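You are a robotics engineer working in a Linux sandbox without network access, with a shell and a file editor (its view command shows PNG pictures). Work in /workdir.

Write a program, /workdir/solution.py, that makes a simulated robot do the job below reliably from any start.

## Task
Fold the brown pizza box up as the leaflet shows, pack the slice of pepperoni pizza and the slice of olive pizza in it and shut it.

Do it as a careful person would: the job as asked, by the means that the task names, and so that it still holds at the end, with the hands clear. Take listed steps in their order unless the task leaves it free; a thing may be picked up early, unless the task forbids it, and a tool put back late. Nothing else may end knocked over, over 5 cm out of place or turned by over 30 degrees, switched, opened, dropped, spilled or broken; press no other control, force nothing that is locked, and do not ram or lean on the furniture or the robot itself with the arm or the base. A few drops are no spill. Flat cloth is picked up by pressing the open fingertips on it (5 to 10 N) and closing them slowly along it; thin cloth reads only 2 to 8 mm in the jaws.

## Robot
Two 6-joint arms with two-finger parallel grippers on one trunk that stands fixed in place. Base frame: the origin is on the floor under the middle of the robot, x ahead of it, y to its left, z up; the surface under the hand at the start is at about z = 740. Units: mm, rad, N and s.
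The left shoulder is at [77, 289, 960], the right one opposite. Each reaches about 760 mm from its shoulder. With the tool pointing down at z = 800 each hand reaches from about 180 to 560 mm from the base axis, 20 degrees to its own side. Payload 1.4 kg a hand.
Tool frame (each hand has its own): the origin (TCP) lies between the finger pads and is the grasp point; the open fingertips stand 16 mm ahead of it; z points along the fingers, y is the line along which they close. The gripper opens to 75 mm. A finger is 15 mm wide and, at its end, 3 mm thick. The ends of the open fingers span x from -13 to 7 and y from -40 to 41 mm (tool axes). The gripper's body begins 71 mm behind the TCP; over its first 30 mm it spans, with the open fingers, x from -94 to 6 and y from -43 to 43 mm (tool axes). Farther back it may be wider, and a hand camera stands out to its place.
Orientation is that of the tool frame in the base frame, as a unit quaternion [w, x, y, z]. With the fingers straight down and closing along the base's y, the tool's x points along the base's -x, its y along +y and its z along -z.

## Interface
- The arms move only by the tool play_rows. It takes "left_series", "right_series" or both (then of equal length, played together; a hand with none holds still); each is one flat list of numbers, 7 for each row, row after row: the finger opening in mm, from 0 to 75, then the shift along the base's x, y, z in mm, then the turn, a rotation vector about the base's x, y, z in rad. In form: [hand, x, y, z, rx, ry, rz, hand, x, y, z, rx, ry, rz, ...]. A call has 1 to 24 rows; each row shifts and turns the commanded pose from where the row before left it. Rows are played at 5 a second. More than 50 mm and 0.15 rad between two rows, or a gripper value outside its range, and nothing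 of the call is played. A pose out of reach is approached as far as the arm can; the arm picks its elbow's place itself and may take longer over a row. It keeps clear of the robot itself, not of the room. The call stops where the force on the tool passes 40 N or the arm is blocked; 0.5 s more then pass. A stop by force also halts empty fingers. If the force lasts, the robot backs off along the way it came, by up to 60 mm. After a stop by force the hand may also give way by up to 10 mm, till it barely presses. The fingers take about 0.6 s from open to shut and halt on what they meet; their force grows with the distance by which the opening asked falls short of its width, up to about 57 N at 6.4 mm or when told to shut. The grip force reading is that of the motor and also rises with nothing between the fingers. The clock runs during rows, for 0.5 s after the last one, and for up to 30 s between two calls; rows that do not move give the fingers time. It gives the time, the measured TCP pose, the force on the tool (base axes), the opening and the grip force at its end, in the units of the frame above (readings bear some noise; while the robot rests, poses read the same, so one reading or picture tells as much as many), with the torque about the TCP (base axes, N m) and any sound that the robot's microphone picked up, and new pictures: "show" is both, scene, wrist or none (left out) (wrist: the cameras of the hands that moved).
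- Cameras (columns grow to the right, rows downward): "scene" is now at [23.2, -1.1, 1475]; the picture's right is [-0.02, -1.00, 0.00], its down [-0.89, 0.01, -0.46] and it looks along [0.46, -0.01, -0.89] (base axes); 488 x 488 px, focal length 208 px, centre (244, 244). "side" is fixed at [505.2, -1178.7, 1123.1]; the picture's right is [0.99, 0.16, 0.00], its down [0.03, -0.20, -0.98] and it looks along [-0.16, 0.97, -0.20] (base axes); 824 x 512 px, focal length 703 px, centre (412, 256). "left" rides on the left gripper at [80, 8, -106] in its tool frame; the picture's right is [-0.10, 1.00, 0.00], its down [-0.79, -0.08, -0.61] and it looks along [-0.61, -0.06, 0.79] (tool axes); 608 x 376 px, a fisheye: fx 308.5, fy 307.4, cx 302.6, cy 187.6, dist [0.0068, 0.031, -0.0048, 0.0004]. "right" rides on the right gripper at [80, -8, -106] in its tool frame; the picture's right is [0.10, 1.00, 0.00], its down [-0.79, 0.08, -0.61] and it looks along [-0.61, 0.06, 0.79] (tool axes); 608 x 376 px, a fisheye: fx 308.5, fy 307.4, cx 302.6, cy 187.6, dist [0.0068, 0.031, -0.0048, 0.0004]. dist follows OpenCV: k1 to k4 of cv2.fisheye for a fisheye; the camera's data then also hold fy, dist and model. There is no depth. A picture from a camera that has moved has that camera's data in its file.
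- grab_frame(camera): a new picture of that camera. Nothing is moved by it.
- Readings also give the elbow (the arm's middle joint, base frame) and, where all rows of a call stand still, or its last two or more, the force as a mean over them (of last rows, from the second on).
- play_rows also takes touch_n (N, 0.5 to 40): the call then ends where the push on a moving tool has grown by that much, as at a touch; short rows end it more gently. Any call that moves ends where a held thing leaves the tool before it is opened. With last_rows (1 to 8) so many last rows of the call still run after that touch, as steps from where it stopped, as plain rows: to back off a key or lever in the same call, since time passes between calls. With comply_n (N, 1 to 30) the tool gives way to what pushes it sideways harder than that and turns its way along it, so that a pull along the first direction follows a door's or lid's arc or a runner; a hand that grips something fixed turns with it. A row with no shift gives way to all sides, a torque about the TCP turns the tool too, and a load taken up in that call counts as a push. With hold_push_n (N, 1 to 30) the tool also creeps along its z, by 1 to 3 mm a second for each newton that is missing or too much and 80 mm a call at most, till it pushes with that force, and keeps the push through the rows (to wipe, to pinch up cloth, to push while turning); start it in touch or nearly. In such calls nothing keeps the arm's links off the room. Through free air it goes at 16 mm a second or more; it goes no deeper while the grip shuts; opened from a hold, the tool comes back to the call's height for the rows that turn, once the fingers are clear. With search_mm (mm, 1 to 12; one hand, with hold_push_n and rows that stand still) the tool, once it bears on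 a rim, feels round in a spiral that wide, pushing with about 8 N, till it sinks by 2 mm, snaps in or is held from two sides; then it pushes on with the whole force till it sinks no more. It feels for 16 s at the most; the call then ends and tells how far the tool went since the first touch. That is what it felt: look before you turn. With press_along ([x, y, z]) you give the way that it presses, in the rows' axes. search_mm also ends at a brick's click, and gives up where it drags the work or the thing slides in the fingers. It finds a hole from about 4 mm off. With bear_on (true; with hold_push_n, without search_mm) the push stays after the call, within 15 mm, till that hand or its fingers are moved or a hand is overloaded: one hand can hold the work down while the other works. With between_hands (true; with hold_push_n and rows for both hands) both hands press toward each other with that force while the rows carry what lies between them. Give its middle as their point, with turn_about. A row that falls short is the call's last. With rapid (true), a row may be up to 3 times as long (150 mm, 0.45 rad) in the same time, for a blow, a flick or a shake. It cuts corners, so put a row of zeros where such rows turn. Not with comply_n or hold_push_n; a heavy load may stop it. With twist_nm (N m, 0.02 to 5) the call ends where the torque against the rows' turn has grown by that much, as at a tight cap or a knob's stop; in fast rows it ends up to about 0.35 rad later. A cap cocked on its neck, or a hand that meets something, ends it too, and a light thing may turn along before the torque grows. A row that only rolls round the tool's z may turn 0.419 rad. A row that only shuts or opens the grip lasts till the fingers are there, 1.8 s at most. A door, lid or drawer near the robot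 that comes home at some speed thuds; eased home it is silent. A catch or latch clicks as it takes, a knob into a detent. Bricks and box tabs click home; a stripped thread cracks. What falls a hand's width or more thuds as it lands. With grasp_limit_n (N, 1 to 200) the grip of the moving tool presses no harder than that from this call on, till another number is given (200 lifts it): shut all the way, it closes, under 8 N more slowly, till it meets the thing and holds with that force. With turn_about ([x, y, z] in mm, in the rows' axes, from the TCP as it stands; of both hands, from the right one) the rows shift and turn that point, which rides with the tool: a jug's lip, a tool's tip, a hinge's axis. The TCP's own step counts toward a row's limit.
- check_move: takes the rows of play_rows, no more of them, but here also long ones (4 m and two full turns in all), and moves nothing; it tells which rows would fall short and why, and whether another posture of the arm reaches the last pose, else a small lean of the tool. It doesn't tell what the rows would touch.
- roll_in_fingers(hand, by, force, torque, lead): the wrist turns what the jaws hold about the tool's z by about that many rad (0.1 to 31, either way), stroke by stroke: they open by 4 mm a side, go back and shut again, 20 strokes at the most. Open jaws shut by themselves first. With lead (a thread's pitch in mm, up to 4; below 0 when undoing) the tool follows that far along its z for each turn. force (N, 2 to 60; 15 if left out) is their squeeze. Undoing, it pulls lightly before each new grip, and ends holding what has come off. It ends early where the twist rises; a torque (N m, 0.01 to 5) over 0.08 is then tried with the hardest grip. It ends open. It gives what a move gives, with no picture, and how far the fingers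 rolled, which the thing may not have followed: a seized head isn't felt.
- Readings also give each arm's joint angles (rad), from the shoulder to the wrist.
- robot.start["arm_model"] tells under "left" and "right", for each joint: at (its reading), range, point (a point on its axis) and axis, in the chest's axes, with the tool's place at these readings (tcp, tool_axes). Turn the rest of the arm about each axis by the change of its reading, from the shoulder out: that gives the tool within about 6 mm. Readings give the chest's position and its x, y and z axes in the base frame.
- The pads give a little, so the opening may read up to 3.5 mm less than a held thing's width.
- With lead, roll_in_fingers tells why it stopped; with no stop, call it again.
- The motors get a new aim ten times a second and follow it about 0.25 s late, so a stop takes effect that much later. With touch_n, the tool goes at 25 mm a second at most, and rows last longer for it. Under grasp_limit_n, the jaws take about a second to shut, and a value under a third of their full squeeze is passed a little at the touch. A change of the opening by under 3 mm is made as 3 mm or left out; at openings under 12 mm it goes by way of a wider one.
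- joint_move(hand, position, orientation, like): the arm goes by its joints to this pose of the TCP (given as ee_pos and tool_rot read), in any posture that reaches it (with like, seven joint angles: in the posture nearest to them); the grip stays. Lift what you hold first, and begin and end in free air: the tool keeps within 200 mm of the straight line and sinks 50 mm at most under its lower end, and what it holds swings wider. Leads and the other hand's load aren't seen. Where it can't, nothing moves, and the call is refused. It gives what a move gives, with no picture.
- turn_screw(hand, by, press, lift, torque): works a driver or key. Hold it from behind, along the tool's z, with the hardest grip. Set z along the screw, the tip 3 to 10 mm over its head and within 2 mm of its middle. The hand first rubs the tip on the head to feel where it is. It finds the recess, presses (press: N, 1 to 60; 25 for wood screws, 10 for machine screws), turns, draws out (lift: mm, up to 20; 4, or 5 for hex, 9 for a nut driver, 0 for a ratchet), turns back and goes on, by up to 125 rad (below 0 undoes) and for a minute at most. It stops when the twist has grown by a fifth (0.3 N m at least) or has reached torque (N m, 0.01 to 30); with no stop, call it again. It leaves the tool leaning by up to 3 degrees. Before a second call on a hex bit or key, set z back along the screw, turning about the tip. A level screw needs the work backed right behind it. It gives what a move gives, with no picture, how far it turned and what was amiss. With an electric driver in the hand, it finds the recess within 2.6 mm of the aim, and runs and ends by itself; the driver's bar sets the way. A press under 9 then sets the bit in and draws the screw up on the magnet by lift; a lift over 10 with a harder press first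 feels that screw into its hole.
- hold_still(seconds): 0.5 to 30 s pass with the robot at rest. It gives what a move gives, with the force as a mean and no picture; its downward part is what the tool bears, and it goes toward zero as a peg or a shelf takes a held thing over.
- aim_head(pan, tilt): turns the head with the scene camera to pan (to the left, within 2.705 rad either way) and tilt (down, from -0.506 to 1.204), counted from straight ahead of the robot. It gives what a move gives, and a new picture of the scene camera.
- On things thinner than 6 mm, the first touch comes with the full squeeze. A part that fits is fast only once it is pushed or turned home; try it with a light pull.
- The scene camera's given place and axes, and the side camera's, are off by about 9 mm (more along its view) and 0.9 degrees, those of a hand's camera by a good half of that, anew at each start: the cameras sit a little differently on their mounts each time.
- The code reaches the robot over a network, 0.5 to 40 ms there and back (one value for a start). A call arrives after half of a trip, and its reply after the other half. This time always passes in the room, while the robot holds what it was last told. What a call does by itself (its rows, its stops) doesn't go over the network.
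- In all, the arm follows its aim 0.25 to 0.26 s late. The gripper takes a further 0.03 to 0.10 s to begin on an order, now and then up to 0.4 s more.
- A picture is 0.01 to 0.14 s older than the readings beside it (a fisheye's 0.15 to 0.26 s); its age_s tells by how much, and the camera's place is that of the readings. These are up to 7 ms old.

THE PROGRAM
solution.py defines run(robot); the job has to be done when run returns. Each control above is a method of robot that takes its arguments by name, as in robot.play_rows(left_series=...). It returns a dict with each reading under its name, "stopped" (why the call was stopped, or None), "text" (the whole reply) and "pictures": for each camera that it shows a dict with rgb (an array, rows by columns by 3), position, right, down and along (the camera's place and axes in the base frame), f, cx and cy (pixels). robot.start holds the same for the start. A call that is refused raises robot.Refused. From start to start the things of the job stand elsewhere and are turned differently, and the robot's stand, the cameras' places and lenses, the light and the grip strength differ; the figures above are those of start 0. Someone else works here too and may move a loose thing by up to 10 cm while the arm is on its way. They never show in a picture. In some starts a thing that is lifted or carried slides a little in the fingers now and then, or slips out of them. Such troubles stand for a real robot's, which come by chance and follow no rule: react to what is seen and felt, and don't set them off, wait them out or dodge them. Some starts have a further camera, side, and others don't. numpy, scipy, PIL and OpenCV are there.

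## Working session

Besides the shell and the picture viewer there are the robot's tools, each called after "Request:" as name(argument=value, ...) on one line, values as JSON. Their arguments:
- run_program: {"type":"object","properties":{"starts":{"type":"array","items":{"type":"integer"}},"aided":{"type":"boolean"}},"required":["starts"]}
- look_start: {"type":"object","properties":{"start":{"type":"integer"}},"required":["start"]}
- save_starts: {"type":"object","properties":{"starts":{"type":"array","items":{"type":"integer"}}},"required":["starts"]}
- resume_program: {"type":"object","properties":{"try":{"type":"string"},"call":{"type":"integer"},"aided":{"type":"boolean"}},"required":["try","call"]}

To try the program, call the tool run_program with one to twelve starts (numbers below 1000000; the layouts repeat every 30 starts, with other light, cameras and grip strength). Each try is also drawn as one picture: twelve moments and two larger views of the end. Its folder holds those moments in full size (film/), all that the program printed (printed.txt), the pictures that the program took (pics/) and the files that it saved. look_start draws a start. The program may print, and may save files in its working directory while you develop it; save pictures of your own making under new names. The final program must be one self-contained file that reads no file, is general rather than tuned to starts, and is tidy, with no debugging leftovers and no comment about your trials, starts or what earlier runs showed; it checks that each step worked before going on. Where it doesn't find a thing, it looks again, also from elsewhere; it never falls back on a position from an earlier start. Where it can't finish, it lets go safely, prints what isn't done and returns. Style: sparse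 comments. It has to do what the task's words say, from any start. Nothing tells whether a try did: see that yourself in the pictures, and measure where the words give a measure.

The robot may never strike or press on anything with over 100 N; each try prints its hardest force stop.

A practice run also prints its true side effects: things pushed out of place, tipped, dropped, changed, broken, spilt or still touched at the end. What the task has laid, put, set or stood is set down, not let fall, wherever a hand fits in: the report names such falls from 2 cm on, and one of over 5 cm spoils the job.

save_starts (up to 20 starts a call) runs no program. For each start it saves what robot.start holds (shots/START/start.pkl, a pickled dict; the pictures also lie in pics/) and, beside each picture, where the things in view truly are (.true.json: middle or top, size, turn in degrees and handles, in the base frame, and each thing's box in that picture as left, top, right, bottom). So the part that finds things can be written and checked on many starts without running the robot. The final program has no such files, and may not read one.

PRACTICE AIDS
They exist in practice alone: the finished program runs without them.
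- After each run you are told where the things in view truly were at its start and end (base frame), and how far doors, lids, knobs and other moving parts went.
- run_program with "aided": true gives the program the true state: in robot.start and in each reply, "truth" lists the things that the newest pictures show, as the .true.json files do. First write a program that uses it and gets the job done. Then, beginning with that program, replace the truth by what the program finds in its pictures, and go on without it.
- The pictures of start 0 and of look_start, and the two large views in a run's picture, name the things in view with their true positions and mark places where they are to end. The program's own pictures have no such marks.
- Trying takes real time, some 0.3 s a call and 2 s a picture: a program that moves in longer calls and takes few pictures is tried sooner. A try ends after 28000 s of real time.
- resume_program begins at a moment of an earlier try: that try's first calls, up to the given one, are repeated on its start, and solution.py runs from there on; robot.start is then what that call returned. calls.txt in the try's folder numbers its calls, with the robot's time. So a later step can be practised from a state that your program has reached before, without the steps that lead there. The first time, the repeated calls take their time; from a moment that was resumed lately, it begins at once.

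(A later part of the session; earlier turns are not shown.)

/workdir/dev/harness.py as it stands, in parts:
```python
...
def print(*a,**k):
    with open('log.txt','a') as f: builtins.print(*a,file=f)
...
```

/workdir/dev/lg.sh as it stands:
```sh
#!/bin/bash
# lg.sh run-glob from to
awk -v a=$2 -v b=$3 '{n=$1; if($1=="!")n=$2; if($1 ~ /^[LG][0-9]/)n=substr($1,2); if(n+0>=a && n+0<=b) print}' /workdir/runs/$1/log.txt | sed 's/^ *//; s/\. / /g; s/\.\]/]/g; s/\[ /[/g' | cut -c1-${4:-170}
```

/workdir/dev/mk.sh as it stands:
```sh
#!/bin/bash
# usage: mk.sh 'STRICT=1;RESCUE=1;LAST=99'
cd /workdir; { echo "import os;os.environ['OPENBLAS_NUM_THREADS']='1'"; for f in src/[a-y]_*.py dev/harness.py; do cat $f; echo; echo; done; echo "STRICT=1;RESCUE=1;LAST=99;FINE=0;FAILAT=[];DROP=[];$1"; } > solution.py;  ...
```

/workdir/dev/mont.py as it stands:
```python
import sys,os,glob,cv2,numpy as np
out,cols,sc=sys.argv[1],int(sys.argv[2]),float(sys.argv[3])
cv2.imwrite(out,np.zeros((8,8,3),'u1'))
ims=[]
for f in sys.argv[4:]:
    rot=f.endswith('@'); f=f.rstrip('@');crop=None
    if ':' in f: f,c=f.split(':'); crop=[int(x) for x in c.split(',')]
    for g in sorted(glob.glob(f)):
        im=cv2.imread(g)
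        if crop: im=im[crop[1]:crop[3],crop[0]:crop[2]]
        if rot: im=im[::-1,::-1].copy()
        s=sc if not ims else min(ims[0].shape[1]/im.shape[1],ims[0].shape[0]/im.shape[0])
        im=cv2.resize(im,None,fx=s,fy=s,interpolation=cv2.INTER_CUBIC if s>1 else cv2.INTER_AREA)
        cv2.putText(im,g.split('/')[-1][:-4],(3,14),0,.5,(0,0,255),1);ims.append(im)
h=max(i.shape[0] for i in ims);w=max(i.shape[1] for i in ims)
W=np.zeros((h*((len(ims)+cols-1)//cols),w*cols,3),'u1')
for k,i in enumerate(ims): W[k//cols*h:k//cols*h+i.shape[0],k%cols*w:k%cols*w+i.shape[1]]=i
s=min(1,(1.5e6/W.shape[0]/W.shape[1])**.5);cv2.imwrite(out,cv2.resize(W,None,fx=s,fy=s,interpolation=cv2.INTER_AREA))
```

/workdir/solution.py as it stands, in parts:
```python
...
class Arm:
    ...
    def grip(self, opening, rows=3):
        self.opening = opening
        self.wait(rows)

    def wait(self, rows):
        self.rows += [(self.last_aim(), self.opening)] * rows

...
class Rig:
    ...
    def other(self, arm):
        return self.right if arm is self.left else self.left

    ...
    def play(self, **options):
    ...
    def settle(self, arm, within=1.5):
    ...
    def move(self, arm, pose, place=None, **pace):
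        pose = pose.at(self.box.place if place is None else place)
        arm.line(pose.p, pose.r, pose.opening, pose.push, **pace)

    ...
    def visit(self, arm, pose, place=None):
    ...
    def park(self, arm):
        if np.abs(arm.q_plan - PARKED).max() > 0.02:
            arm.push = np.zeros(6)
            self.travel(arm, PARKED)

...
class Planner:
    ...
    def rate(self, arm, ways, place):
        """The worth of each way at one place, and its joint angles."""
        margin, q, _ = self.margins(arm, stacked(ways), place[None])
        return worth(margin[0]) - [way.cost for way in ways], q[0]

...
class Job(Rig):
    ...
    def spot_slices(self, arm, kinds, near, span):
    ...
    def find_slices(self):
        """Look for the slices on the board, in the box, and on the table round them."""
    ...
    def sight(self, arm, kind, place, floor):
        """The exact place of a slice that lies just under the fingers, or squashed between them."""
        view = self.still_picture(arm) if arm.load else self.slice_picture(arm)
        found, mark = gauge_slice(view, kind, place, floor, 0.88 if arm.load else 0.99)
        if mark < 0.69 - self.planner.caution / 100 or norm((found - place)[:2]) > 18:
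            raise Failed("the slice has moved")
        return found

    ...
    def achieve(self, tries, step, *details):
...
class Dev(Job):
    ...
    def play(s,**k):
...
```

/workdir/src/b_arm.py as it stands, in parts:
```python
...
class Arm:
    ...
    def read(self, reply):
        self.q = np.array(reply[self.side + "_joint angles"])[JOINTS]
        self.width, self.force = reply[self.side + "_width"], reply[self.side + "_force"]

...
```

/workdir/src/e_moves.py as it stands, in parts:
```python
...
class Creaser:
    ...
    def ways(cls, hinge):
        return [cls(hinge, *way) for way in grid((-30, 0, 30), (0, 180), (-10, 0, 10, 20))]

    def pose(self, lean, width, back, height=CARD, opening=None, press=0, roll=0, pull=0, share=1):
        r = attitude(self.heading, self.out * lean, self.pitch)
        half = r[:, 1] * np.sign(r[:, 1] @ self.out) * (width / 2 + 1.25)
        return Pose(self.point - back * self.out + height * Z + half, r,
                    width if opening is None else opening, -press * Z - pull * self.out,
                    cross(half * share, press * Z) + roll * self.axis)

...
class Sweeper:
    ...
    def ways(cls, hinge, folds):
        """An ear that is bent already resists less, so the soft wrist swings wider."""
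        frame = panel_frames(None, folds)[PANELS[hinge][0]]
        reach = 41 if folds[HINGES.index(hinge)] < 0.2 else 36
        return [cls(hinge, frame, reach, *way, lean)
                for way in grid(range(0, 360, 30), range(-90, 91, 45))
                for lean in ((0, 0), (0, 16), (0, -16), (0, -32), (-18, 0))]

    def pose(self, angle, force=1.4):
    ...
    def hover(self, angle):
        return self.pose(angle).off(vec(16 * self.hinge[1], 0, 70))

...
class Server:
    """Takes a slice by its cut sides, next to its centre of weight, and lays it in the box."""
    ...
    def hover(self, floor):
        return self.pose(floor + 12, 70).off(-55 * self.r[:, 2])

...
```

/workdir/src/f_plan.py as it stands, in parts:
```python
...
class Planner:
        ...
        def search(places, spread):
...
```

```bash
cd /workdir && dev/lg.sh 104_start223 565 625 190 | grep -v "travel" | head -70
```

```text
565 pinch:2082 l[-89 -39 66] lag[0.9 3 0.2] w45.6 g0.1 F[-1 1 0] |  454 196 741 15.0 0
566 pinch:2082 l[-89 -38 64] lag[0.4 1.9 1.5] w45.6 g0.0 F[0 -0 0] |  454 196 741 15.0 0
567 pinch:2084 l[-89 -35 28] lag[1.7 0.5 1.1] w45.6 g0.0 F[-0 -1 -0] |  454 196 741 15.0 0
568 pinch:2084 l[-88 -35 26] lag[0.4 0.7 0.6] w45.6 g0.0 F[1 -0 -0] |  454 196 741 15.0 0
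569 clench:1217 l[-88 -34 28] lag[1.5 -1.5 1.5] w11.6 g0.1 F[-0 -0 -1] |  454 196 741 15.0 0
570 clench:1217 l[-88 -34 28] lag[1.7 -1.3 1.4] w2.4 g23.4 F[-0 -0 -0] |  455 196 742 15.0 0
571 pinch:2088 l[-88 -34 28] lag[1.7 -1.3 1.4] w2.2 g32.0 F[-0 -0 -0] |  455 196 742 15.0 0
572 carry:2065 l[-130 -126 29] lag[-2 -1 1.6] w2.2 g31.8 F[-1 2 -0] |  419 115 742 30.0 0
573 carry:2071 l[-85 -34 94] lag[-1.9 -0.9 -1.4] w45.6 g0.1 F[0 0 -1] |  418 115 741 31.0 0
L574 l ok0.54 e[2.5 -1  -0.2] 
577 spot_slices:2400 r[-203 -163 86] lag[-1.1 -2.7 -3 ] w70.0 g0.1 F[-0 -0 1] |  418 115 741 31.0 0
579 take:2504 r[-197 -158 45] lag[-0.6 -1.5 1.5] w64.0 g0.2 F[0 0 0] |  418 115 741 31.0 0
580 take:2504 r[-200 -158 47] lag[1.2 -0 -0.7] w64.0 g0.1 F[-2 1 -0] |  418 115 741 31.0 0
581 sight:2463 r[-200 -158 47] lag[1.2 -0 -0.7] w64.0 g0.1 F[-1 0 1] |  418 115 741 31.0 0
G582 olive 0.81 sq0.99 floor 12 moved [-25.8 -13.5   0.7] err [-1.5  0.3  0 ] 12.0 0
! 582 FAILED the slice has moved pack:2458 serve:2484 take:2505 sight:2466
583 let_go:2662 r[-197 -160 122] lag[-2 0.1 -0.9] w75.0 g0.1 F[0 0 -1] |  418 115 741 31.0 0
586 inspect:1957 l[-1 14 130] lag[2.4 5.4 2.2] w75.0 g0.0 F[-1 2 0] |  418 115 741 31.0 0
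L587 l ok0.64 e[3.2  1.6 -0.1] 
590 spot_slices:2400 r[-224 -232 161] lag[1.8 -3.7 0.4] w75.0 g0.2 F[-0 -0 1] |  418 115 741 31.0 0
594 spot_slices:2400 r[-195 -189 82] lag[-0.1 -0 -0.5] w70.0 g0.0 F[-2 -0 0] |  418 115 741 31.0 0
596 take:2504 r[-205 -190 49] lag[0.1 -0.1 -1.8] w64.0 g0.1 F[-0 -1 0] |  418 115 741 31.0 0
597 sight:2463 r[-205 -190 49] lag[0.1 -0.1 -1.8] w64.0 g0.1 F[-0 -0 0] |  418 115 741 31.0 0
G598 olive 0.89 sq0.99 floor 12 moved [0.5 -2.7 -1.1] err [-2.2 -1.3 -0.6] 12.0 0
599 take:2504 r[-205 -191 35] lag[3.3 -0.1 -1.9] w64.0 g0.2 F[-2 0 0] |  418 115 741 31.0 0
600 take:2504 r[-200 -191 33] lag[-3 0.6 0.6] w64.0 g0.1 F[-1 0 1] |  418 115 741 31.0 0
601 take:2504 r[-203 -191 34] lag[0.2 0.7 -0.9] w64.0 g0.0 F[-0 -0 1] |  418 115 741 31.0 0
602 sight:2463 r[-203 -192 34] lag[1.1 1.3 -0.5] w64.0 g0.1 F[-2 0 0] |  418 115 741 31.0 0
G603 olive 0.90 sq0.99 floor 12 moved [-0.1  1.9 -0.1] err [-4.1 -1.5 -0.7] 12.0 0
604 take:2508 r[-205 -191 17] lag[1.1 0.7 -1 ] w64.0 g0.0 F[-1 -1 3] |  418 115 741 31.0 0
605 take:2508 r[-205 -190 16] lag[1.4 0.3 -0.6] w64.0 g0.1 F[0 -1 3] |  418 115 741 31.0 0
606 take:2508 r[-204 -190 16] lag[0.9 0.3 -0.5] w64.0 g0.2 F[1 -1 4] |  418 115 741 31.0 0
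607 clench:1217 r[-204 -188 16] lag[0.2 -2.5 0 ] w42.6 g2.9 F[0 -0 2] |  418 115 741 31.0 0
608 clench:1217 r[-204 -188 16] lag[0.2 -2.5 0 ] w42.6 g3.1 F[0 -1 2] |  418 115 741 31.0 0
609 clench:1217 r[-206 -187 18] lag[2.1 -2.3 1.3] w42.6 g2.8 F[0 -0 -2] |  418 115 741 31.0 0
610 check_hold:2471 r[-204 -188 34] lag[0.9 -2.2 1.2] w42.6 g2.8 F[-0 -0 -2] |  418 115 741 31.0 0
611 sight:2463 r[-205 -188 35] lag[1.4 -2.3 1 ] w42.6 g3.1 F[0 -0 -1] |  418 115 741 31.0 0
G612 olive 0.88 sq0.88 floor 32 moved [0.9 -1.7 -0.5] err [-3.4 -0  -1.2] 31.0 0
613 serve:2485 r[-205 -187 82] lag[-0.3 -2.7 1.4] w42.6 g2.9 F[1 -0 -1] |  418 115 741 31.0 0
615 serve:2486 r[-18 -14 79] lag[5 -1.1 6.3] w42.6 g3.3 F[-3 -1 -1] |  418 115 741 31.0 0
L616 r ok0.54 e[1.8 1.3 0 ] 
617 sight:2463 r[-17 -14 80] lag[5 -1.2 6.3] w42.6 g2.4 F[-3 -2 -1] |  418 115 741 31.0 0
G618 olive 0.86 sq0.88 floor 78 moved [-0.2 -0.2  0.6] err [-3.1  0.6 -0.8] 74.0 1
619 serve:2493 r[-29 -16 38] lag[0.6 -1.6 2.5] w42.6 g3.2 F[4 1 -0] |  418 115 741 31.0 0
620 lay:2524 r[-27 -16 16] lag[-1.1 -2.1 -0.8] w42.6 g3.1 F[1 0 2] |  418 115 741 31.0 0
621 lay:2524 r[-26 -18 16] lag[-2.5 -0.6 -2.6] w42.6 g2.4 F[3 2 0] |  418 115 741 31.0 0
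622 lay:2524 r[-27 -17 16] lag[-1.7 -0.8 -1.5] w42.6 g2.2 F[-2 -0 1] |  418 115 741 31.0 0
623 lay:2524 r[-28 -17 16] lag[-0.8 -1.5 -0.9] w42.6 g2.9 F[-1 -1 2] |  418 115 741 31.0 0
624 lay:2526 r[-25 -16 16] lag[-3.1 -2 -8.2] w42.6 g2.6 F[1 -0 6] |  418 115 741 31.0 0
625 lay:2529 r[-24 -15 18] lag[-4.6 -2.7 -10.5] w54.6 g0.1 F[1 0 1] |  415 111 741 31.0 0
```

```bash
cd /workdir && grep -nE "STEP 1[45]|plan|carry |^!|^  [SG][0-9]|lay:" runs/104_start223/log.txt | awk -F: '$1>500' | cut -d: -f2- | sed 's/^ *//; s/\. / /g; s/\.\]/]/g; s/\[ */[/g; s/  */ /g' | cut -c1-130 | sed -n '/STEP 14/,$p' | head -120
```

```text
STEP 14 call 555 0s cpu54 pack the slices
S559 pepperoni [367.4 -226.3 -84.1] 0.86 [-2.6 -5.1 0 ]
S559 pepperoni [367.4 -226.3 -84.2] 0.86 [-2.6 -5.1 -0 ]
S559 olive [334.9 -122.5 98.1] 0.81 [-4.6 -3.9 0.2]
S559 olive [334.8 -123 98.2] 0.81 [-4.7 -4.4 0.3]
carry l ('side', -1) [448 201.7 15.2] [410.8 118 31.4]
plan [413.5 118.6 31.5] r:Servergri[0 0 -4],ber[-30 6 0],cos-8.0 1s
S578 olive [339.1 -119.8 96.1] 0.86 [-0.3 -1.2 -1.8]
S578 olive [339.2 -119.8 96.2] 0.86 [-0.3 -1.2 -1.7]
G582 olive 0.81 sq0.99 floor 12 moved [-25.8 -13.5 0.7] err [-1.5 0.3 0 ] 12.0 0
! 582 FAILED the slice has moved pack:2458 serve:2484 take:2505 sight:2466
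S591 pepperoni [368 -222.5 -84.9] 0.89 [-2.1 -1.3 -0.8]
S591 pepperoni [368 -222.5 -84.8] 0.89 [-2 -1.3 -0.7]
S591 olive [352.9 -145 96.4] 0.83 [-4 -0.7 -0.5]
S591 olive [352.9 -145 96.5] 0.83 [-4 -0.7 -0.4]
plan [414.2 121.2 31.6] r:Servergri[0 -8 4],ber[-36 -6 4],cos-6.0 0s
S595 olive [352.2 -146.4 96.9] 0.86 [-4.7 -2.1 -0 ]
S595 olive [352.1 -146.4 97.3] 0.86 [-4.8 -2.1 0.5]
G598 olive 0.89 sq0.99 floor 12 moved [0.5 -2.7 -1.1] err [-2.2 -1.3 -0.6] 12.0 0
G603 olive 0.90 sq0.99 floor 12 moved [-0.1 1.9 -0.1] err [-4.1 -1.5 -0.7] 12.0 0
G612 olive 0.88 sq0.88 floor 32 moved [0.9 -1.7 -0.5] err [-3.4 -0 -1.2] 31.0 0
G618 olive 0.86 sq0.88 floor 78 moved [-0.2 -0.2 0.6] err [-3.1 0.6 -0.8] 74.0 1
620 lay:2524 r[-27 -16 16] lag[-1.1 -2.1 -0.8] w42.6 g3.1 F[1 0 2] | 418 115 741 31.0 0
621 lay:2524 r[-26 -18 16] lag[-2.5 -0.6 -2.6] w42.6 g2.4 F[3 2 0] | 418 115 741 31.0 0
622 lay:2524 r[-27 -17 16] lag[-1.7 -0.8 -1.5] w42.6 g2.2 F[-2 -0 1] | 418 115 741 31.0 0
623 lay:2524 r[-28 -17 16] lag[-0.8 -1.5 -0.9] w42.6 g2.9 F[-1 -1 2] | 418 115 741 31.0 0
624 lay:2526 r[-25 -16 16] lag[-3.1 -2 -8.2] w42.6 g2.6 F[1 -0 6] | 418 115 741 31.0 0
625 lay:2529 r[-24 -15 18] lag[-4.6 -2.7 -10.5] w54.6 g0.1 F[1 0 1] | 415 111 741 31.0 0
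S632 pepperoni [392 91.8 -119.1] 0.57 [22 312.9 -35 ]
S632 pepperoni [392 91.8 -118.9] 0.57 [21.9 312.9 -34.7]
S632 olive [391.7 92.2 -119.4] 0.87 [3.5 -3 -1.3]
S632 olive [391.7 92.2 -119.5] 0.87 [3.4 -2.9 -1.3]
S638 pepperoni [368 -223.5 -84.6] 0.88 [-2 -2.4 -0.4]
S638 pepperoni [368 -223.6 -84.6] 0.88 [-2 -2.4 -0.4]
carry l ('side', 1) [408.5 114.7 31.8] [330.6 104 1.4]
plan [333.5 99.9 2 ] r:Servergri[180 8 -4],ber[36 12 1],cos-4.0 1s
S659 pepperoni [369.6 -224.6 -85.3] 0.92 [-0.5 -3.4 -1.2]
S659 pepperoni [369.6 -224.5 -85.3] 0.92 [-0.5 -3.4 -1.2]
G664 pepperoni 0.92 sq0.99 floor 12 moved [-1.4 -0.7 0.3] err [-1.3 -2.1 -0.9] 12.0 0
G670 pepperoni 0.93 sq0.99 floor 12 moved [-1.5 1.4 0.6] err [-0.1 -0.5 -0.3] 12.0 0
G681 pepperoni 0.81 sq0.88 floor 31 moved [0.1 -2.2 -0.1] err [-0.6 -0.3 -1 ] 32.0 1
G688 pepperoni 0.81 sq0.88 floor 79 moved [-0.2 0.1 0.3] err [-3.1 3.4 -1 ] 75.0 1
692 lay:2524 r[30 17 14] lag[2.4 2.1 1 ] w40.2 g7.4 F[-0 -0 0] | 339 98 741 1.0 0
693 lay:2524 r[32 18 12] lag[-0.2 1.8 2.8] w40.2 g7.5 F[-2 -3 -1] | 339 98 741 1.0 0
694 lay:2524 r[32 18 13] lag[0.1 1.5 2.4] w40.2 g7.1 F[-2 -3 -1] | 339 98 741 1.0 0
695 lay:2524 r[32 18 13] lag[0 1.4 1.6] w40.2 g6.5 F[-2 -3 -1] | 339 98 741 1.0 0
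696 lay:2526 r[30 18 9] lag[1.6 1.8 -2 ] w40.2 g6.6 F[-0 0 2] | 339 98 741 1.0 0
697 lay:2529 r[32 18 9] lag[0.3 1.8 -2 ] w52.2 g0.0 F[-1 -1 1] | 339 98 741 1.0 0
S704 pepperoni [374.2 106.7 31.8] 0.86 [2.2 -3.2 -0 ]
S704 pepperoni [374.1 106.8 31.4] 0.86 [2.1 -3.1 -0.5]
S704 olive [307.4 89.6 -150 ] 0.81 [1.2 -5.3 -2.8]
S704 olive [307.6 89.5 -149.6] 0.81 [1.3 -5.4 -2.4]
STEP 15 call 705 0s cpu68 shut the lid
plan [335.9 100 2.6] l:Lowereroff0.0,fli0.0,pit0.0,cos0.0 r:Tuckeroff0.0,fli0.0,pit0.0,cos1.0 0s
S753 pepperoni [239.3 109.4 105.4] 0.48 [-134.7 -1.6 73.5]
S753 olive [345.4 172.5 -165.7] 0.39 [37.2 78.5 -18.6]
```

```bash
cd /workdir && dev/lg.sh 104_start223 660 691 130 | grep -v "travel" ; cat runs/104_start223/printed.txt | tail -5; ls runs/104_start223; grep -n "6[78][0-9]" runs/104_start223/calls.txt | head -24 | cut -c1-200
```

```text
660 take:2504 r[25 -326 46] lag[6.4 0.5 1.8] w66.6 g0.1 F[-0 1 0] |  339 98 741 1.0 0
661 take:2504 r[31 -325 45] lag[0.2 -0.7 2.2] w66.6 g0.1 F[-1 0 -0] |  339 98 741 1.0 0
662 take:2504 r[29 -326 46] lag[1.6 0.6 -0 ] w66.6 g0.1 F[-1 -0 -0] |  339 98 741 1.0 0
663 sight:2463 r[29 -326 46] lag[2.1 0.7 -0.1] w66.6 g0.1 F[-1 0 -1] |  339 98 741 1.0 0
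G664 pepperoni 0.92 sq0.99 floor 12 moved [-1.4 -0.7  0.3] err [-1.3 -2.1 -0.9] 12.0 0
665 take:2504 r[26 -326 32] lag[4.5 1.2 1.9] w66.6 g0.0 F[0 -0 1] |  339 98 741 1.0 0
666 take:2504 r[29 -325 30] lag[0.7 0.5 2.5] w66.6 g0.0 F[1 -0 -1] |  339 98 741 1.0 0
667 take:2504 r[27 -326 30] lag[2.9 0.9 1.9] w66.6 g0.1 F[0 0 -1] |  339 98 741 1.0 0
668 take:2504 r[31 -325 33] lag[-0.6 0 -0.7] w66.6 g0.0 F[-0 -0 -1] |  339 98 741 1.0 0
669 sight:2463 r[31 -325 33] lag[-0.6 0 -0.7] w66.6 g0.0 F[-0 -0 -1] |  339 98 741 1.0 0
G670 pepperoni 0.93 sq0.99 floor 12 moved [-1.5  1.4  0.6] err [-0.1 -0.5 -0.3] 12.0 0
671 take:2508 r[31 -323 17] lag[1 0.7 -1.5] w66.6 g0.0 F[-0 -0 1] |  339 98 741 1.0 0
672 take:2508 r[33 -322 16] lag[-1.5 -0.2 -0.5] w66.6 g0.1 F[-1 -1 1] |  339 98 741 1.0 0
673 take:2508 r[35 -322 16] lag[-3.8 -0.8 -0.8] w66.6 g0.0 F[-2 0 1] |  339 98 741 1.0 0
674 take:2508 r[33 -322 15] lag[-0.9 -0.1 0.4] w66.6 g0.0 F[1 -1 2] |  339 98 741 1.0 0
675 clench:1217 r[32 -321 15] lag[-0.6 -1.2 1 ] w43.6 g11.5 F[0 0 2] |  339 98 741 1.0 0
676 clench:1217 r[33 -321 15] lag[-1.1 -1.2 1 ] w39.6 g1.8 F[0 -0 1] |  339 98 741 1.0 0
677 clench:1217 r[33 -321 15] lag[-1.1 -1.2 1 ] w40.2 g7.1 F[-0 -0 2] |  339 98 741 1.0 0
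678 clench:1217 r[26 -323 18] lag[5.4 0.4 1.9] w40.2 g7.2 F[0 -0 -2] |  339 98 741 1.0 0
679 check_hold:2471 r[27 -323 33] lag[5.2 0.4 2.2] w40.2 g6.4 F[-1 -1 -2] |  339 98 741 1.0 0
680 sight:2463 r[26 -323 33] lag[5.5 0.4 2.2] w40.2 g6.7 F[-0 -0 -1] |  339 98 741 1.0 0
G681 pepperoni 0.81 sq0.88 floor 31 moved [0.1 -2.2 -0.1] err [-0.6 -0.3 -1 ] 32.0 1
682 serve:2485 r[30 -322 82] lag[3.6 0.7 2 ] w40.2 g7.1 F[0 -1 -2] |  339 98 741 1.0 0
685 serve:2486 r[15 11 81] lag[3.9 3 4.7] w40.2 g6.9 F[-2 -3 -1] |  339 98 741 1.0 0
L686 r ok0.43 e[0.3 -1.4 -0.3] 
687 sight:2463 r[15 10 81] lag[3.9 3 4.7] w40.2 g7.0 F[-2 -3 -1] |  339 98 741 1.0 0
G688 pepperoni 0.81 sq0.88 floor 79 moved [-0.2  0.1  0.3] err [-3.1  3.4 -1 ] 75.0 1
689 serve:2493 r[29 15 35] lag[2.5 4.1 5.8] w40.2 g7.1 F[-2 -3 -1] |  339 98 741 1.0 0
690 serve:2493 r[30 17 34] lag[1.6 1.6 4.8] w40.2 g7.1 F[2 2 -1] |  339 98 741 1.0 0
691 serve:2493 r[31 19 40] lag[-0 -0.6 -1.2] w40.2 g8.0 F[2 3 -1] |  339 98 741 1.0 0
calls.txt
ck1.key
ck1.pkl
ck10.key
ck10.pkl
ck11.key
ck11.pkl
ck12.key
ck12.pkl
ck13.key
ck13.pkl
ck14.key
ck14.pkl
ck15.key
ck15.pkl
ck2.key
ck2.pkl
ck3.key
ck3.pkl
ck4.key
ck4.pkl
ck5.key
ck5.pkl
ck6.key
ck6.pkl
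ck7.5_385.key
ck7.5_385.pkl
ck7.key
ck7.pkl
ck8.key
ck8.pkl
ck9.key
ck9.pkl
film
film.png
log.txt
pics
printed.txt
solution.py
v
272:272 671.0 s play_rows
273:273 672.0 s play_rows
274:274 672.0 s grab_frame
275:275 672.8 s play_rows
276:276 673.7 s play_rows
277:277 675.4 s play_rows
278:278 676.4 s play_rows
279:279 677.3 s play_rows
280:280 678.2 s play_rows
281:281 680.5 s play_rows
282:282 681.8 s play_rows
283:283 683.2 s play_rows
284:284 685.4 s play_rows
285:285 688.7 s play_rows
286:286 688.7 s grab_frame
670:670 1481.1 s grab_frame
671:671 1482.9 s play_rows
672:672 1483.8 s play_rows
673:673 1484.7 s play_rows
674:674 1485.6 s play_rows
675:675 1488.5 s play_rows
676:676 1490.3 s play_rows
677:677 1492.2 s play_rows
678:678 1494.1 s play_rows
```

```bash
cd /workdir && cat > dev/gr.py <<'E'
import re,glob,sys
for pat in sys.argv[1:]:
  for f in sorted(glob.glob(f'/workdir/runs/{pat}*/log.txt')):
    out=[];cur=None
    for l in open(f):
        m=re.search(r'^    \d+ (\w+):.* w(-?[\d.]+) g(-?[\d.]+)',l)
        if not m: continue
        n,w,g=m[1],float(m[2]),float(m[3])
        if n=='take': cur=[];mx=0
        elif cur is not None and n in('clench','nip'): cur.append(f'{w:.1f}/{g:.0f}')
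        elif cur and g>0.8: mx=max(mx,g);lw=w
        elif cur: out.append(' '.join(cur)+f' m{mx:.0f}');cur=None
    if out: print(f.split('/')[3].replace('_start',':'),' | '.join(out))
E
python3 dev/gr.py 081 092 095 104
```

```text
081:100 41.2/4 41.2/3 41.2/3 m4 | 42.5/4 42.5/5 42.5/5 m6
081:101 39.3/6 39.3/6 39.2/6 m20 | 41.1/5 41.4/6 41.5/7 m7
081:102 42.2/4 42.2/4 42.2/4 m4 | 44.5/5 44.5/5 44.5/5 m5
081:103 41.4/15 40.1/5 40.1/6 40.3/6 m6 | 44.9/5 44.9/6 44.9/6 m6
081:104 10.8/0 2.8/9 m26 | 43.2/4 43.2/4 43.0/2 m3 | 44.5/5 44.5/5 44.5/6 m6
081:106 45.2/5 45.2/4 45.2/4 m5 | 37.2/14 37.4/8 37.4/8 m8
081:107 42.4/3 42.4/4 36.1/15 37.3/8 37.3/8 m9 | 48.2/3 48.2/4 44.6/10 42.4/4 42.4/4 m8
081:108 39.0/4 39.0/4 39.0/4 m5 | 42.6/4 42.6/3 42.6/4 m4
081:109 37.1/7 37.1/8 37.1/8 m8 | 45.2/5 45.2/5 45.2/5 m5
081:91 39.5/14 41.2/7 41.4/8 41.4/8 m8 | 43.5/5 43.5/4 43.5/4 m5
081:97 36.8/4 37.0/6 37.0/5 m6 | 45.2/3 45.2/4 45.2/3 m4
081:99 42.0/4 42.0/4 42.0/4 m4 | 49.6/5 49.6/5 49.4/4 m5 | 45.8/4 45.8/4 45.8/4 m5
092:110 38.0/3 38.6/6 38.6/7 m7 | 46.2/2 46.2/3 46.2/3 m3
092:111 40.5/15 40.3/8 40.3/7 m8 | 42.3/6 42.3/6 42.3/5 m6
092:112 42.0/3 42.0/4 42.0/3 m4 | 48.1/4 48.1/3 47.8/3 m4
092:113 41.8/4 41.8/4 41.8/3 m4 | 47.5/4 47.5/3 47.5/3 m4
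092:114 37.5/2 38.1/7 38.1/7 m8 | 48.0/5 48.4/4 48.4/5 m5
092:115 39.5/3 39.8/5 39.8/4 m5 | 46.0/4 46.0/3 46.0/4 m4
092:116 42.3/3 42.3/3 42.3/4 m4 | 42.3/4 42.3/4 42.3/4 m4 | 44.8/4 44.8/3 44.8/3 m3
092:117 40.2/4 40.2/4 40.2/4 m4 | 43.0/4 43.0/3 43.0/4 m4 | 40.2/9 39.9/7 39.9/7 m7
092:118 40.0/4 40.0/5 39.5/4 m4 | 41.8/3 41.8/3 41.8/3 m4
092:119 39.8/4 40.1/7 40.1/7 m7 | 45.0/4 45.0/4 45.2/4 m5
092:129 40.1/6 40.1/6 40.1/6 m6 | 47.9/4 47.9/3 47.9/3 m4
092:131 39.8/14 40.6/5 40.6/5 m5 | 44.8/3 44.8/3 44.8/3 m4
095:212 48.0/4 48.0/4 48.0/4 m4 | 38.2/5 38.2/6 38.2/5 m6 | 40.6/5 40.6/5 40.2/4 m4
095:213 37.6/10 38.1/8 38.1/7 m8 | 47.8/3 47.8/3 47.8/3 m3
095:216 41.8/4 41.8/3 37.6/6 37.8/7 m8 | 47.5/4 47.5/4 47.5/3 m4
095:219 39.4/5 39.4/4 39.4/5 m5 | 39.4/3 39.4/4 39.4/4 m4 | 47.3/6 47.3/6 47.3/6 m6
095:220 42.9/4 42.9/4 42.9/4 m4 | 43.1/12 39.9/6 40.6/8 40.6/8 m9
104:223 42.6/3 42.6/3 42.6/3 m3 | 43.6/12 39.6/2 40.2/7 40.2/7 m8
104:226 45.2/4 45.2/5 45.2/4 m5 | 37.7/2 39.1/7 39.1/8 39.1/8 m8
104:227 39.2/9 38.6/5 38.4/5 m5 | 45.4/3 45.4/3 45.4/4 m5
104:229 39.5/3 39.5/3 39.5/2 m4 | 45.5/4 45.5/4 45.5/3 m4
104:230 39.1/20 38.8/7 38.8/7 m8 | 42.0/16 42.0/6 42.0/6 m6
104:231 41.9/4 41.9/4 41.9/3 m4 | 45.0/3 45.0/4 45.0/4 m4
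104:232 39.0/16 39.0/6 39.0/7 m7 | 42.4/6 42.4/5 42.4/6 m6
```

```bash
cd /workdir && grep -n "class Server" -A42 src/e_moves.py; cat > exp/n1.py <<'E'
def exp(job):
    job.achieve(4,job.survey)
    places=job.find_slices();grips=Server.ways()
    for kind in places:
        marks={arm:job.planner.rate(arm,grips,places[kind])[0] for arm in job.arms.values()}
        arm=max(marks,key=lambda a:marks[a].max());way=grips[marks[arm].argmax()];place=places[kind];floor=12
        job.park(job.other(arm));job.visit(arm,way.hover(floor),place)
        place=job.spot_slices(arm,[kind],place,100)[kind]
        for height in (32,18):
            job.move(arm,way.pose(floor+height,65),place,step=10);job.settle(arm,2);place=job.sight(arm,kind,place,floor)
        job.move(arm,way.pose(floor+2,65),place,step=4);job.settle(arm)
        for i,limit in enumerate((4,4,4,4,7,7,7)):
            asked=57-i*0.8;o=f'T {kind[0]} l{limit}'
            arm.grip(65);job.play()
            for _ in range(9):
                arm.grip(asked,3);t=job.robot.clock;job.play(grasp_limit_n=limit);g=job.robot.last[arm.side+'_grip_force']
                if asked<52:o+=f' {asked:.1f}:{arm.width:.1f}/{g:.1f}'
                if g>2.4: break
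                asked-=3.2
            arm.wait(8);job.play();o+=f' > {arm.width:.1f}/{job.robot.last[arm.side+"_grip_force"]:.1f}'
            print(o)
        arm.grip(65);job.move(arm,way.pose(90,65),place,step=10);job.play()
E
dev/mk.sh 'STRICT=0;RESCUE=0' && cat exp/n1.py >> solution.py && python3 -c "import solution"
```

```text
348:class Server:
349-    """Takes a slice by its cut sides, next to its centre of weight, and lays it in the box."""
350-
351-    def __init__(self, flip, pitch, lean, berth=None, cost=0):
352-        self.grip, self.berth = (flip, pitch, lean), berth
353-        self.r = attitude(flip - 90, (lean, 0), pitch)
354-        low = 3 + 5 * abs(np.sin(rad(pitch))) + 18 * abs(np.sin(rad(lean)))
355-        self.p = vec(0, 5 + pitch / 6 if flip else 11 - pitch / 6, low - CARD / 2)
356-        self.cost = cost or pitch ** 2 / 100 + lean ** 2 / 14 + flip / 120
357-
358-    @classmethod
359-    def ways(cls):
360-        return [cls(*way) for way in grid((0, 180), range(-16, 41, 8), range(-12, 13, 4))]
361-
362-    def pose(self, floor, opening, place=(0, 0, 0)):
363-        """In the frame in which the slice has that place."""
364-        spin = turn(Z, place[2])
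365-        return Pose(vec(*place[:2], floor) + spin @ self.p, spin @ self.r, opening)
366-
367-    def hover(self, floor):
368-        return self.pose(floor + 12, 70).off(-55 * self.r[:, 2])
369-
370-    def entering(self, height):
371-        """Nearer to the middle of the box, clear of its walls."""
372-        return self.pose(height, 0, self.berth * vec(0.6, 0.6, 1))
373-
374-    def slip(self, by):
375-        self.p, self.r = (self.p - by * vec(1, 1, 0)) @ turn(Z, by[2]), turn(Z, -by[2]) @ self.r
376-
377-    def keys(self):
378-        if self.berth is None:
379-            return [self.hover(BOARD[2]), self.pose(BOARD[2], 70), self.pose(85, 70)]
380-        return [self.pose(CARD, 56, self.berth), self.pose(85, 56, self.berth), self.entering(80)]
381-
382-
383-class Raker:
384-    """The parted fingertips draw a far slice nearer, along -x."""
385-
386-    def __init__(self, start, end, lean, cost):
387-        self.start, self.end, self.r, self.cost = start, end, attitude(0, lean), cost
388-
389-    @classmethod
390-    def ways(cls, edge, pull):
```

Request:
run_program(starts=[223,232])

```text
start 223: the program ran to its end; ended at 225 s after 133 calls; force stops 0; side effects: none; picture: runs/110_start223/film.png
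truly, at the start (base frame, mm): brown pizza box middle [407.0, 174.0, 741.0], turned 21.0 degrees; slice of pepperoni pizza middle [371.0, -225.0, 761.0], turned -85.0 degrees; brown pizza box inside top [406.0, 176.0, 743.0], turned 21.0 degrees; slice of olive pizza middle [342.0, -122.0, 761.0], turned 97.0 degrees; wooden serving board middle [357.0, -174.0, 746.0], turned 15.0 degrees; brown pizza box left front ear middle [347.0, 25.0, 741.0], turned to -0.0 degrees (shut 90.0, open 0.0); brown pizza box left side middle [304.0, 134.0, 741.0], turned to 0.0 degrees (shut 90.0, open 0.0); brown pizza box left back ear middle [262.0, 241.0, 741.0], turned to 0.0 degrees (shut 90.0, open 0.0); brown pizza box inner wall middle [469.0, 16.0, 741.0], turned to 0.0 degrees (shut 90.0, open 0.0); brown pizza box back wall middle [364.0, 282.0, 741.0], turned to -0.0 degrees (shut 90.0, open 0.0); brown pizza box wall top middle [459.0, 41.0, 741.0], turned to -0.0 degrees (shut 90.0, open 0.0); brown pizza box front wall middle [449.0, 67.0, 741.0], turned to -0.0 degrees (shut 90.0, open 0.0); brown pizza box left lid wing middle [229.0, 351.0, 741.0], turned to 0.0 degrees (shut 90.0, open 0.0); brown pizza box lid middle [324.0, 385.0, 741.0], turned to 0.0 degrees (shut 90.0, open 0.0); brown pizza box right side middle [510.0, 215.0, 741.0], turned to 0.0 degrees (shut 90.0, open 0.0); brown pizza box right back ear middle [467.0, 322.0, 741.0], turned to 0.0 degrees (shut 90.0, open 0.0)
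truly, at the end (base frame, mm): brown pizza box middle [407.0, 174.0, 741.0], turned 21.0 degrees; slice of pepperoni pizza middle [364.0, -226.0, 761.0], turned -86.0 degrees; brown pizza box inside top [406.0, 176.0, 743.0], turned 21.0 degrees; slice of olive pizza middle [359.0, -148.0, 761.0], turned 97.0 degrees; brown pizza box lid flap middle [285.0, 483.0, 741.0], turned to 0.0 degrees (shut 90.0, open 0.0); brown pizza box left lid wing middle [229.0, 351.0, 741.0], turned to 0.0 degrees (shut 90.0, open 0.0); brown pizza box lid middle [324.0, 385.0, 741.0], turned to 0.0 degrees (shut 90.0, open 0.0); brown pizza box right lid wing middle [416.0, 425.0, 741.0], turned to 0.0 degrees (shut 90.0, open 0.0); brown pizza box back wall middle [364.0, 282.0, 741.0], turned to -0.0 degrees (shut 90.0, open 0.0); brown pizza box left back ear middle [262.0, 241.0, 741.0], turned to 0.0 degrees (shut 90.0, open 0.0); brown pizza box right back ear middle [467.0, 322.0, 741.0], turned to 0.0 degrees (shut 90.0, open 0.0); wooden serving board middle [357.0, -174.0, 746.0], turned 15.0 degrees; brown pizza box left side middle [304.0, 134.0, 741.0], turned to 0.0 degrees (shut 90.0, open 0.0)
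truly, parts that move: brown pizza box left front ear turns from 90 (shut) to 0 (open) degrees: -0 at the start, -0 to -0 on the way, -0 at the end; brown pizza box left side turns from 90 (shut) to 0 (open) degrees: 0 at the start, 0 to 0 on the way, 0 at the end; brown pizza box left back ear turns from 90 (shut) to 0 (open) degrees: 0 at the start, 0 to 0 on the way, 0 at the end; brown pizza box inner wall turns from 90 (shut) to 0 (open) degrees: 0 at the start, 0 to 0 on the way, 0 at the end; brown pizza box back wall turns from 90 (shut) to 0 (open) degrees: -0 at the start, -0 to -0 on the way, -0 at the end; brown pizza box wall top turns from 90 (shut) to 0 (open) degrees: -0 at the start, -0 to -0 on the way, -0 at the end; brown pizza box front wall turns from 90 (shut) to 0 (open) degrees: -0 at the start, -0 to -0 on the way, -0 at the end; brown pizza box left lid wing turns from 90 (shut) to 0 (open) degrees: 0 at the start, 0 to 0 on the way, 0 at the end

start 232: the program ran to its end; ended at 218 s after 130 calls; force stops 0; side effects: none; picture: runs/110_start232/film.png
truly, at the start (base frame, mm): brown pizza box middle [330.0, 124.0, 741.0], turned 3.0 degrees; slice of pepperoni pizza middle [505.0, -343.0, 761.0], turned -105.0 degrees; brown pizza box inside top [330.0, 125.0, 743.0], turned 3.0 degrees; slice of olive pizza middle [513.0, -236.0, 761.0], turned 77.0 degrees; brown pizza box left front ear middle [225.0, 1.0, 741.0], turned to -0.0 degrees (shut 90.0, open 0.0); brown pizza box front wall middle [336.0, 8.0, 741.0], turned to -0.0 degrees (shut 90.0, open 0.0); brown pizza box wall top middle [337.0, -19.0, 741.0], turned to -0.0 degrees (shut 90.0, open 0.0); brown pizza box inner wall middle [338.0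, -46.0, 741.0], turned to 0.0 degrees (shut 90.0, open 0.0); brown pizza box left side middle [220.0, 119.0, 741.0], turned to 0.0 degrees (shut 90.0, open 0.0); brown pizza box right front ear middle [446.0, 12.0, 741.0], turned to -0.0 degrees (shut 90.0, open 0.0); brown pizza box right side middle [441.0, 129.0, 741.0], turned to 0.0 degrees (shut 90.0, open 0.0); brown pizza box left back ear middle [215.0, 234.0, 741.0], turned to 0.0 degrees (shut 90.0, open 0.0); brown pizza box back wall middle [325.0, 239.0, 741.0], turned to -0.0 degrees (shut 90.0, open 0.0); brown pizza box right back ear middle [436.0, 244.0, 741.0], turned to 0.0 degrees (shut 90.0, open 0.0); brown pizza box left lid wing middle [219.0, 348.0, 741.0], turned to 0.0 degrees (shut 90.0, open 0.0); brown pizza box lid middle [320.0, 350.0, 741.0], turned to 0.0 degrees (shut 90.0, open 0.0)
truly, at the end (base frame, mm): brown pizza box middle [330.0, 124.0, 741.0], turned 3.0 degrees; slice of pepperoni pizza middle [495.0, -339.0, 761.0], turned -103.0 degrees; brown pizza box inside top [330.0, 125.0, 743.0], turned 3.0 degrees; slice of olive pizza middle [507.0, -266.0, 761.0], turned 77.0 degrees; brown pizza box lid flap middle [315.0, 456.0, 741.0], turned to 0.0 degrees (shut 90.0, open 0.0); brown pizza box left lid wing middle [219.0, 348.0, 741.0], turned to 0.0 degrees (shut 90.0, open 0.0); brown pizza box lid middle [320.0, 350.0, 741.0], turned to 0.0 degrees (shut 90.0, open 0.0); brown pizza box right lid wing middle [421.0, 358.0, 741.0], turned to 0.0 degrees (shut 90.0, open 0.0); brown pizza box left back ear middle [215.0, 234.0, 741.0], turned to 0.0 degrees (shut 90.0, open 0.0); brown pizza box back wall middle [325.0, 239.0, 741.0], turned to -0.0 degrees (shut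 90.0, open 0.0); brown pizza box right back ear middle [436.0, 244.0, 741.0], turned to 0.0 degrees (shut 90.0, open 0.0); wooden serving board middle [509.0, -289.0, 746.0], turned -5.0 degrees; brown pizza box left side middle [220.0, 119.0, 741.0], turned to 0.0 degrees (shut 90.0, open 0.0)
truly, parts that move: brown pizza box left front ear turns from 90 (shut) to 0 (open) degrees: -0 at the start, -0 to -0 on the way, -0 at the end; brown pizza box front wall turns from 90 (shut) to 0 (open) degrees: -0 at the start, -0 to -0 on the way, -0 at the end; brown pizza box wall top turns from 90 (shut) to 0 (open) degrees: -0 at the start, -0 to -0 on the way, -0 at the end; brown pizza box inner wall turns from 90 (shut) to 0 (open) degrees: 0 at the start, 0 to 0 on the way, 0 at the end; brown pizza box left side turns from 90 (shut) to 0 (open) degrees: 0 at the start, 0 to 0 on the way, 0 at the end; brown pizza box right front ear turns from 90 (shut) to 0 (open) degrees: -0 at the start, -0 to -0 on the way, -0 at the end; brown pizza box right side turns from 90 (shut) to 0 (open) degrees: 0 at the start, 0 to 0 on the way, 0 at the end; brown pizza box left back ear turns from 90 (shut) to 0 (open) degrees: 0 at the start, 0 to 0 on the way, 0 at the end
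```

```bash
cd /workdir && grep -hE "^T |^END|^!" runs/110*/log.txt | cut -c1-200
```

```text
! 72 stopped in row 3 (right hand): the held thing left the tool; the commanded pose is now the measured one
T p l4 50.6:50.2/1.0 47.4:46.0/3.2 > 46.0/3.5
! 81 stopped in row 2 (right hand): the held thing left the tool; the commanded pose is now the measured one
! 85 stopped in row 3 (right hand): the held thing left the tool; the commanded pose is now the measured one
T p l4 49.8:49.8/0.8 46.6:46.0/4.4 > 46.0/3.9
T p l4 49.0:47.2/3.4 > 47.2/3.3
T p l4 51.4:51.8/0.6 48.2:46.8/4.4 > 46.8/4.4
T p l7 50.6:51.2/1.7 47.4:49.8/3.2 > 49.4/2.6
! 106 stopped in row 3 (right hand): the held thing left the tool; the commanded pose is now the measured one
T p l7 49.8:50.2/1.9 46.6:49.2/3.1 > 49.2/3.7
! 114 stopped in row 3 (right hand): the held thing left the tool; the commanded pose is now the measured one
! 118 stopped in row 3 (right hand): the held thing left the tool; the commanded pose is now the measured one
T p l7 49.0:48.4/5.0 > 48.4/4.8
END 130 Failed('the slice has moved') ['exp:2910', 'sight:2469']
! 72 stopped in row 3 (right hand): the held thing left the tool; the commanded pose is now the measured one
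T p l4 50.6:50.2/1.3 47.4:47.6/3.5 > 47.6/3.3
! 81 stopped in row 3 (right hand): the held thing left the tool; the commanded pose is now the measured one
T p l4 49.8:50.2/0.9 46.6:47.1/3.9 > 47.1/3.9
T p l4 49.0:49.9/1.8 45.8:49.1/2.4 42.6:49.1/3.2 > 49.1/2.8
! 96 stopped in row 3 (right hand): the held thing left the tool; the commanded pose is now the measured one
T p l4 51.4:51.5/1.0 48.2:48.4/3.5 > 48.6/3.3
T p l7 50.6:51.0/1.9 47.4:49.9/2.9 > 49.9/3.2
T p l7 49.8:50.7/2.4 46.6:50.4/3.7 > 50.2/2.7
! 112 stopped in row 3 (right hand): the held thing left the tool; the commanded pose is now the measured one
! 116 stopped in row 2 (right hand): the held thing left the tool; the commanded pose is now the measured one
T p l7 49.0:48.1/5.7 > 48.1/6.0
END 127 Failed('the slice has moved') ['exp:2910', 'sight:2469']
```

```bash
cd /workdir && python3 - <<'E'
import re,glob
for f in sorted(glob.glob('runs/09[25]*/log.txt')+glob.glob('runs/104*/log.txt')+glob.glob('runs/081*/log.txt')):
    L=open(f).read().split('\n');o=[];plan=''
    for i,l in enumerate(L):
        if 'plan' in l and 'Server' in l: plan=re.sub(r'\. *',' ',l[l.index('Server')-2:l.index(',cos')]).replace('Servergri','')
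        if ' lay:' in l and ' lay:' in L[i+1] and float(re.search(r' w([\d.]+)',L[i+1])[1])>float(re.search(r' w([\d.]+)',l)[1])+5:
            z=float(re.search(r'lag\[(.*?)\]',l)[1].split()[2])
            if z<-3.5: print(f.split('/')[1],plan,re.sub(' +',' ',l[4:80]),'>',re.search(r'lag\[(.*?)\]',L[i+1])[1])
E
python3 dev/mont.py dev/m.png 2 0.8 runs/104_start223/v/0618_right.jpg $(ls runs/104_start223/v/062[6-9]_right.jpg | head -1)
```

```text
081_start102 r:[ 0 -8 -4 ],ber[ -6 -36 1 ] 737 lay:2440 r[-16. -25. 13.] lag[-2.5 -4.2 -5.3] w42.2 g3.6 F[-1. 0. 4.] |  > -4.1 -7.7 -6.5
081_start107 r:[ 0 -8 -4 ],ber[ -6 -36 1 ] 749 lay:2440 r[-14. -26. 16.] lag[-1.4 -5. -9. ] w37.2 g7.7 F[-2. -0. 6.] |  > -1.9 -6.4 -8.8
081_start107 r:[180 -8 4 ],ber[12 42 4 ] 820 lay:2440 r[18. 41. 17.] lag[-0.3 -0.7 -9.5] w39.0 g8.4 F[-1. -3. 9.] |  > -1. -1.1 -0.6
081_start109 r:[180 24 0 ],ber[36 6 1 ] 776 lay:2440 r[33. 15. 13.] lag[-1.3 -1.4 -6. ] w45.2 g4.3 F[ 0. -2. 2.] |  > -1.3 -2.4 -2.6
081_start91 r:[180 8 -4 ],ber[ -6 -36 1 ] 596 lay:2440 r[-14. -31. 11.] lag[ 0.4 -0.3 -3.8] w41.2 g7.3 F[-0. 0. 2.] |  >  0.6 -0. -0.1
081_start99 r:[180 0 -4 ],ber[-12 30 2 ] 678 lay:2440 r[ -8. -409. 24.] lag[ 1.2 -0.1 -7.7] w0.0 g46.0 F[ 1. -2. 17.] >  1.8 0.1 -11.5
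092_start115 r:[ 0 0 -4 ],ber[ -6 -36 1 ] 658 lay:2455 r[-15. -27. 11.] lag[-0.9 -4.8 -4.4] w39.8 g4.0 F[0. 1. 2.] |  > -2.2 -7.7 -4.5
092_start129 r:[ 0 0 -4 ],ber[ -6 -36 1 ] 607 lay:2455 r[-14. -31. 10.] lag[-1.7 -1. -3.6] w40.1 g6.3 F[-0. -1. 1.] |  > -2.7 -4.5 -4.3
092_start131 r:[ 0 0 -4 ],ber[ -6 -36 1 ] 617 lay:2455 r[-17. -29. 10.] lag[-0.8 -1.6 -3.6] w40.6 g4.9 F[-1. -1. 2.] | > -1.8 -3.5 -4. 
095_start216 r:[ 0 0 -4 ],ber[ -6 -36 1 ] 697 lay:2517 r[-12. -31. 11.] lag[-0.2 -1.9 -4.2] w37.6 g6.5 F[-0. 2. 4.] |  > -2.5 -5.5 -4.5
104_start223 r:[ 0 -8 4 ],ber[-36 -6 4 ] 624 lay:2526 r[-25. -16. 16.] lag[-3.1 -2. -8.2] w42.6 g2.6 F[ 1. -0. 6.] |  >  -4.6 -2.7 -10.5
104_start227 r:[ 0 0 -4 ],ber[ -6 -36 1 ] 928 lay:2526 r[-14. -29. 10.] lag[-1.4 -2.6 -3.7] w38.4 g4.4 F[0. 0. 1.] |  > -2.7 -4.9 -4.2
```

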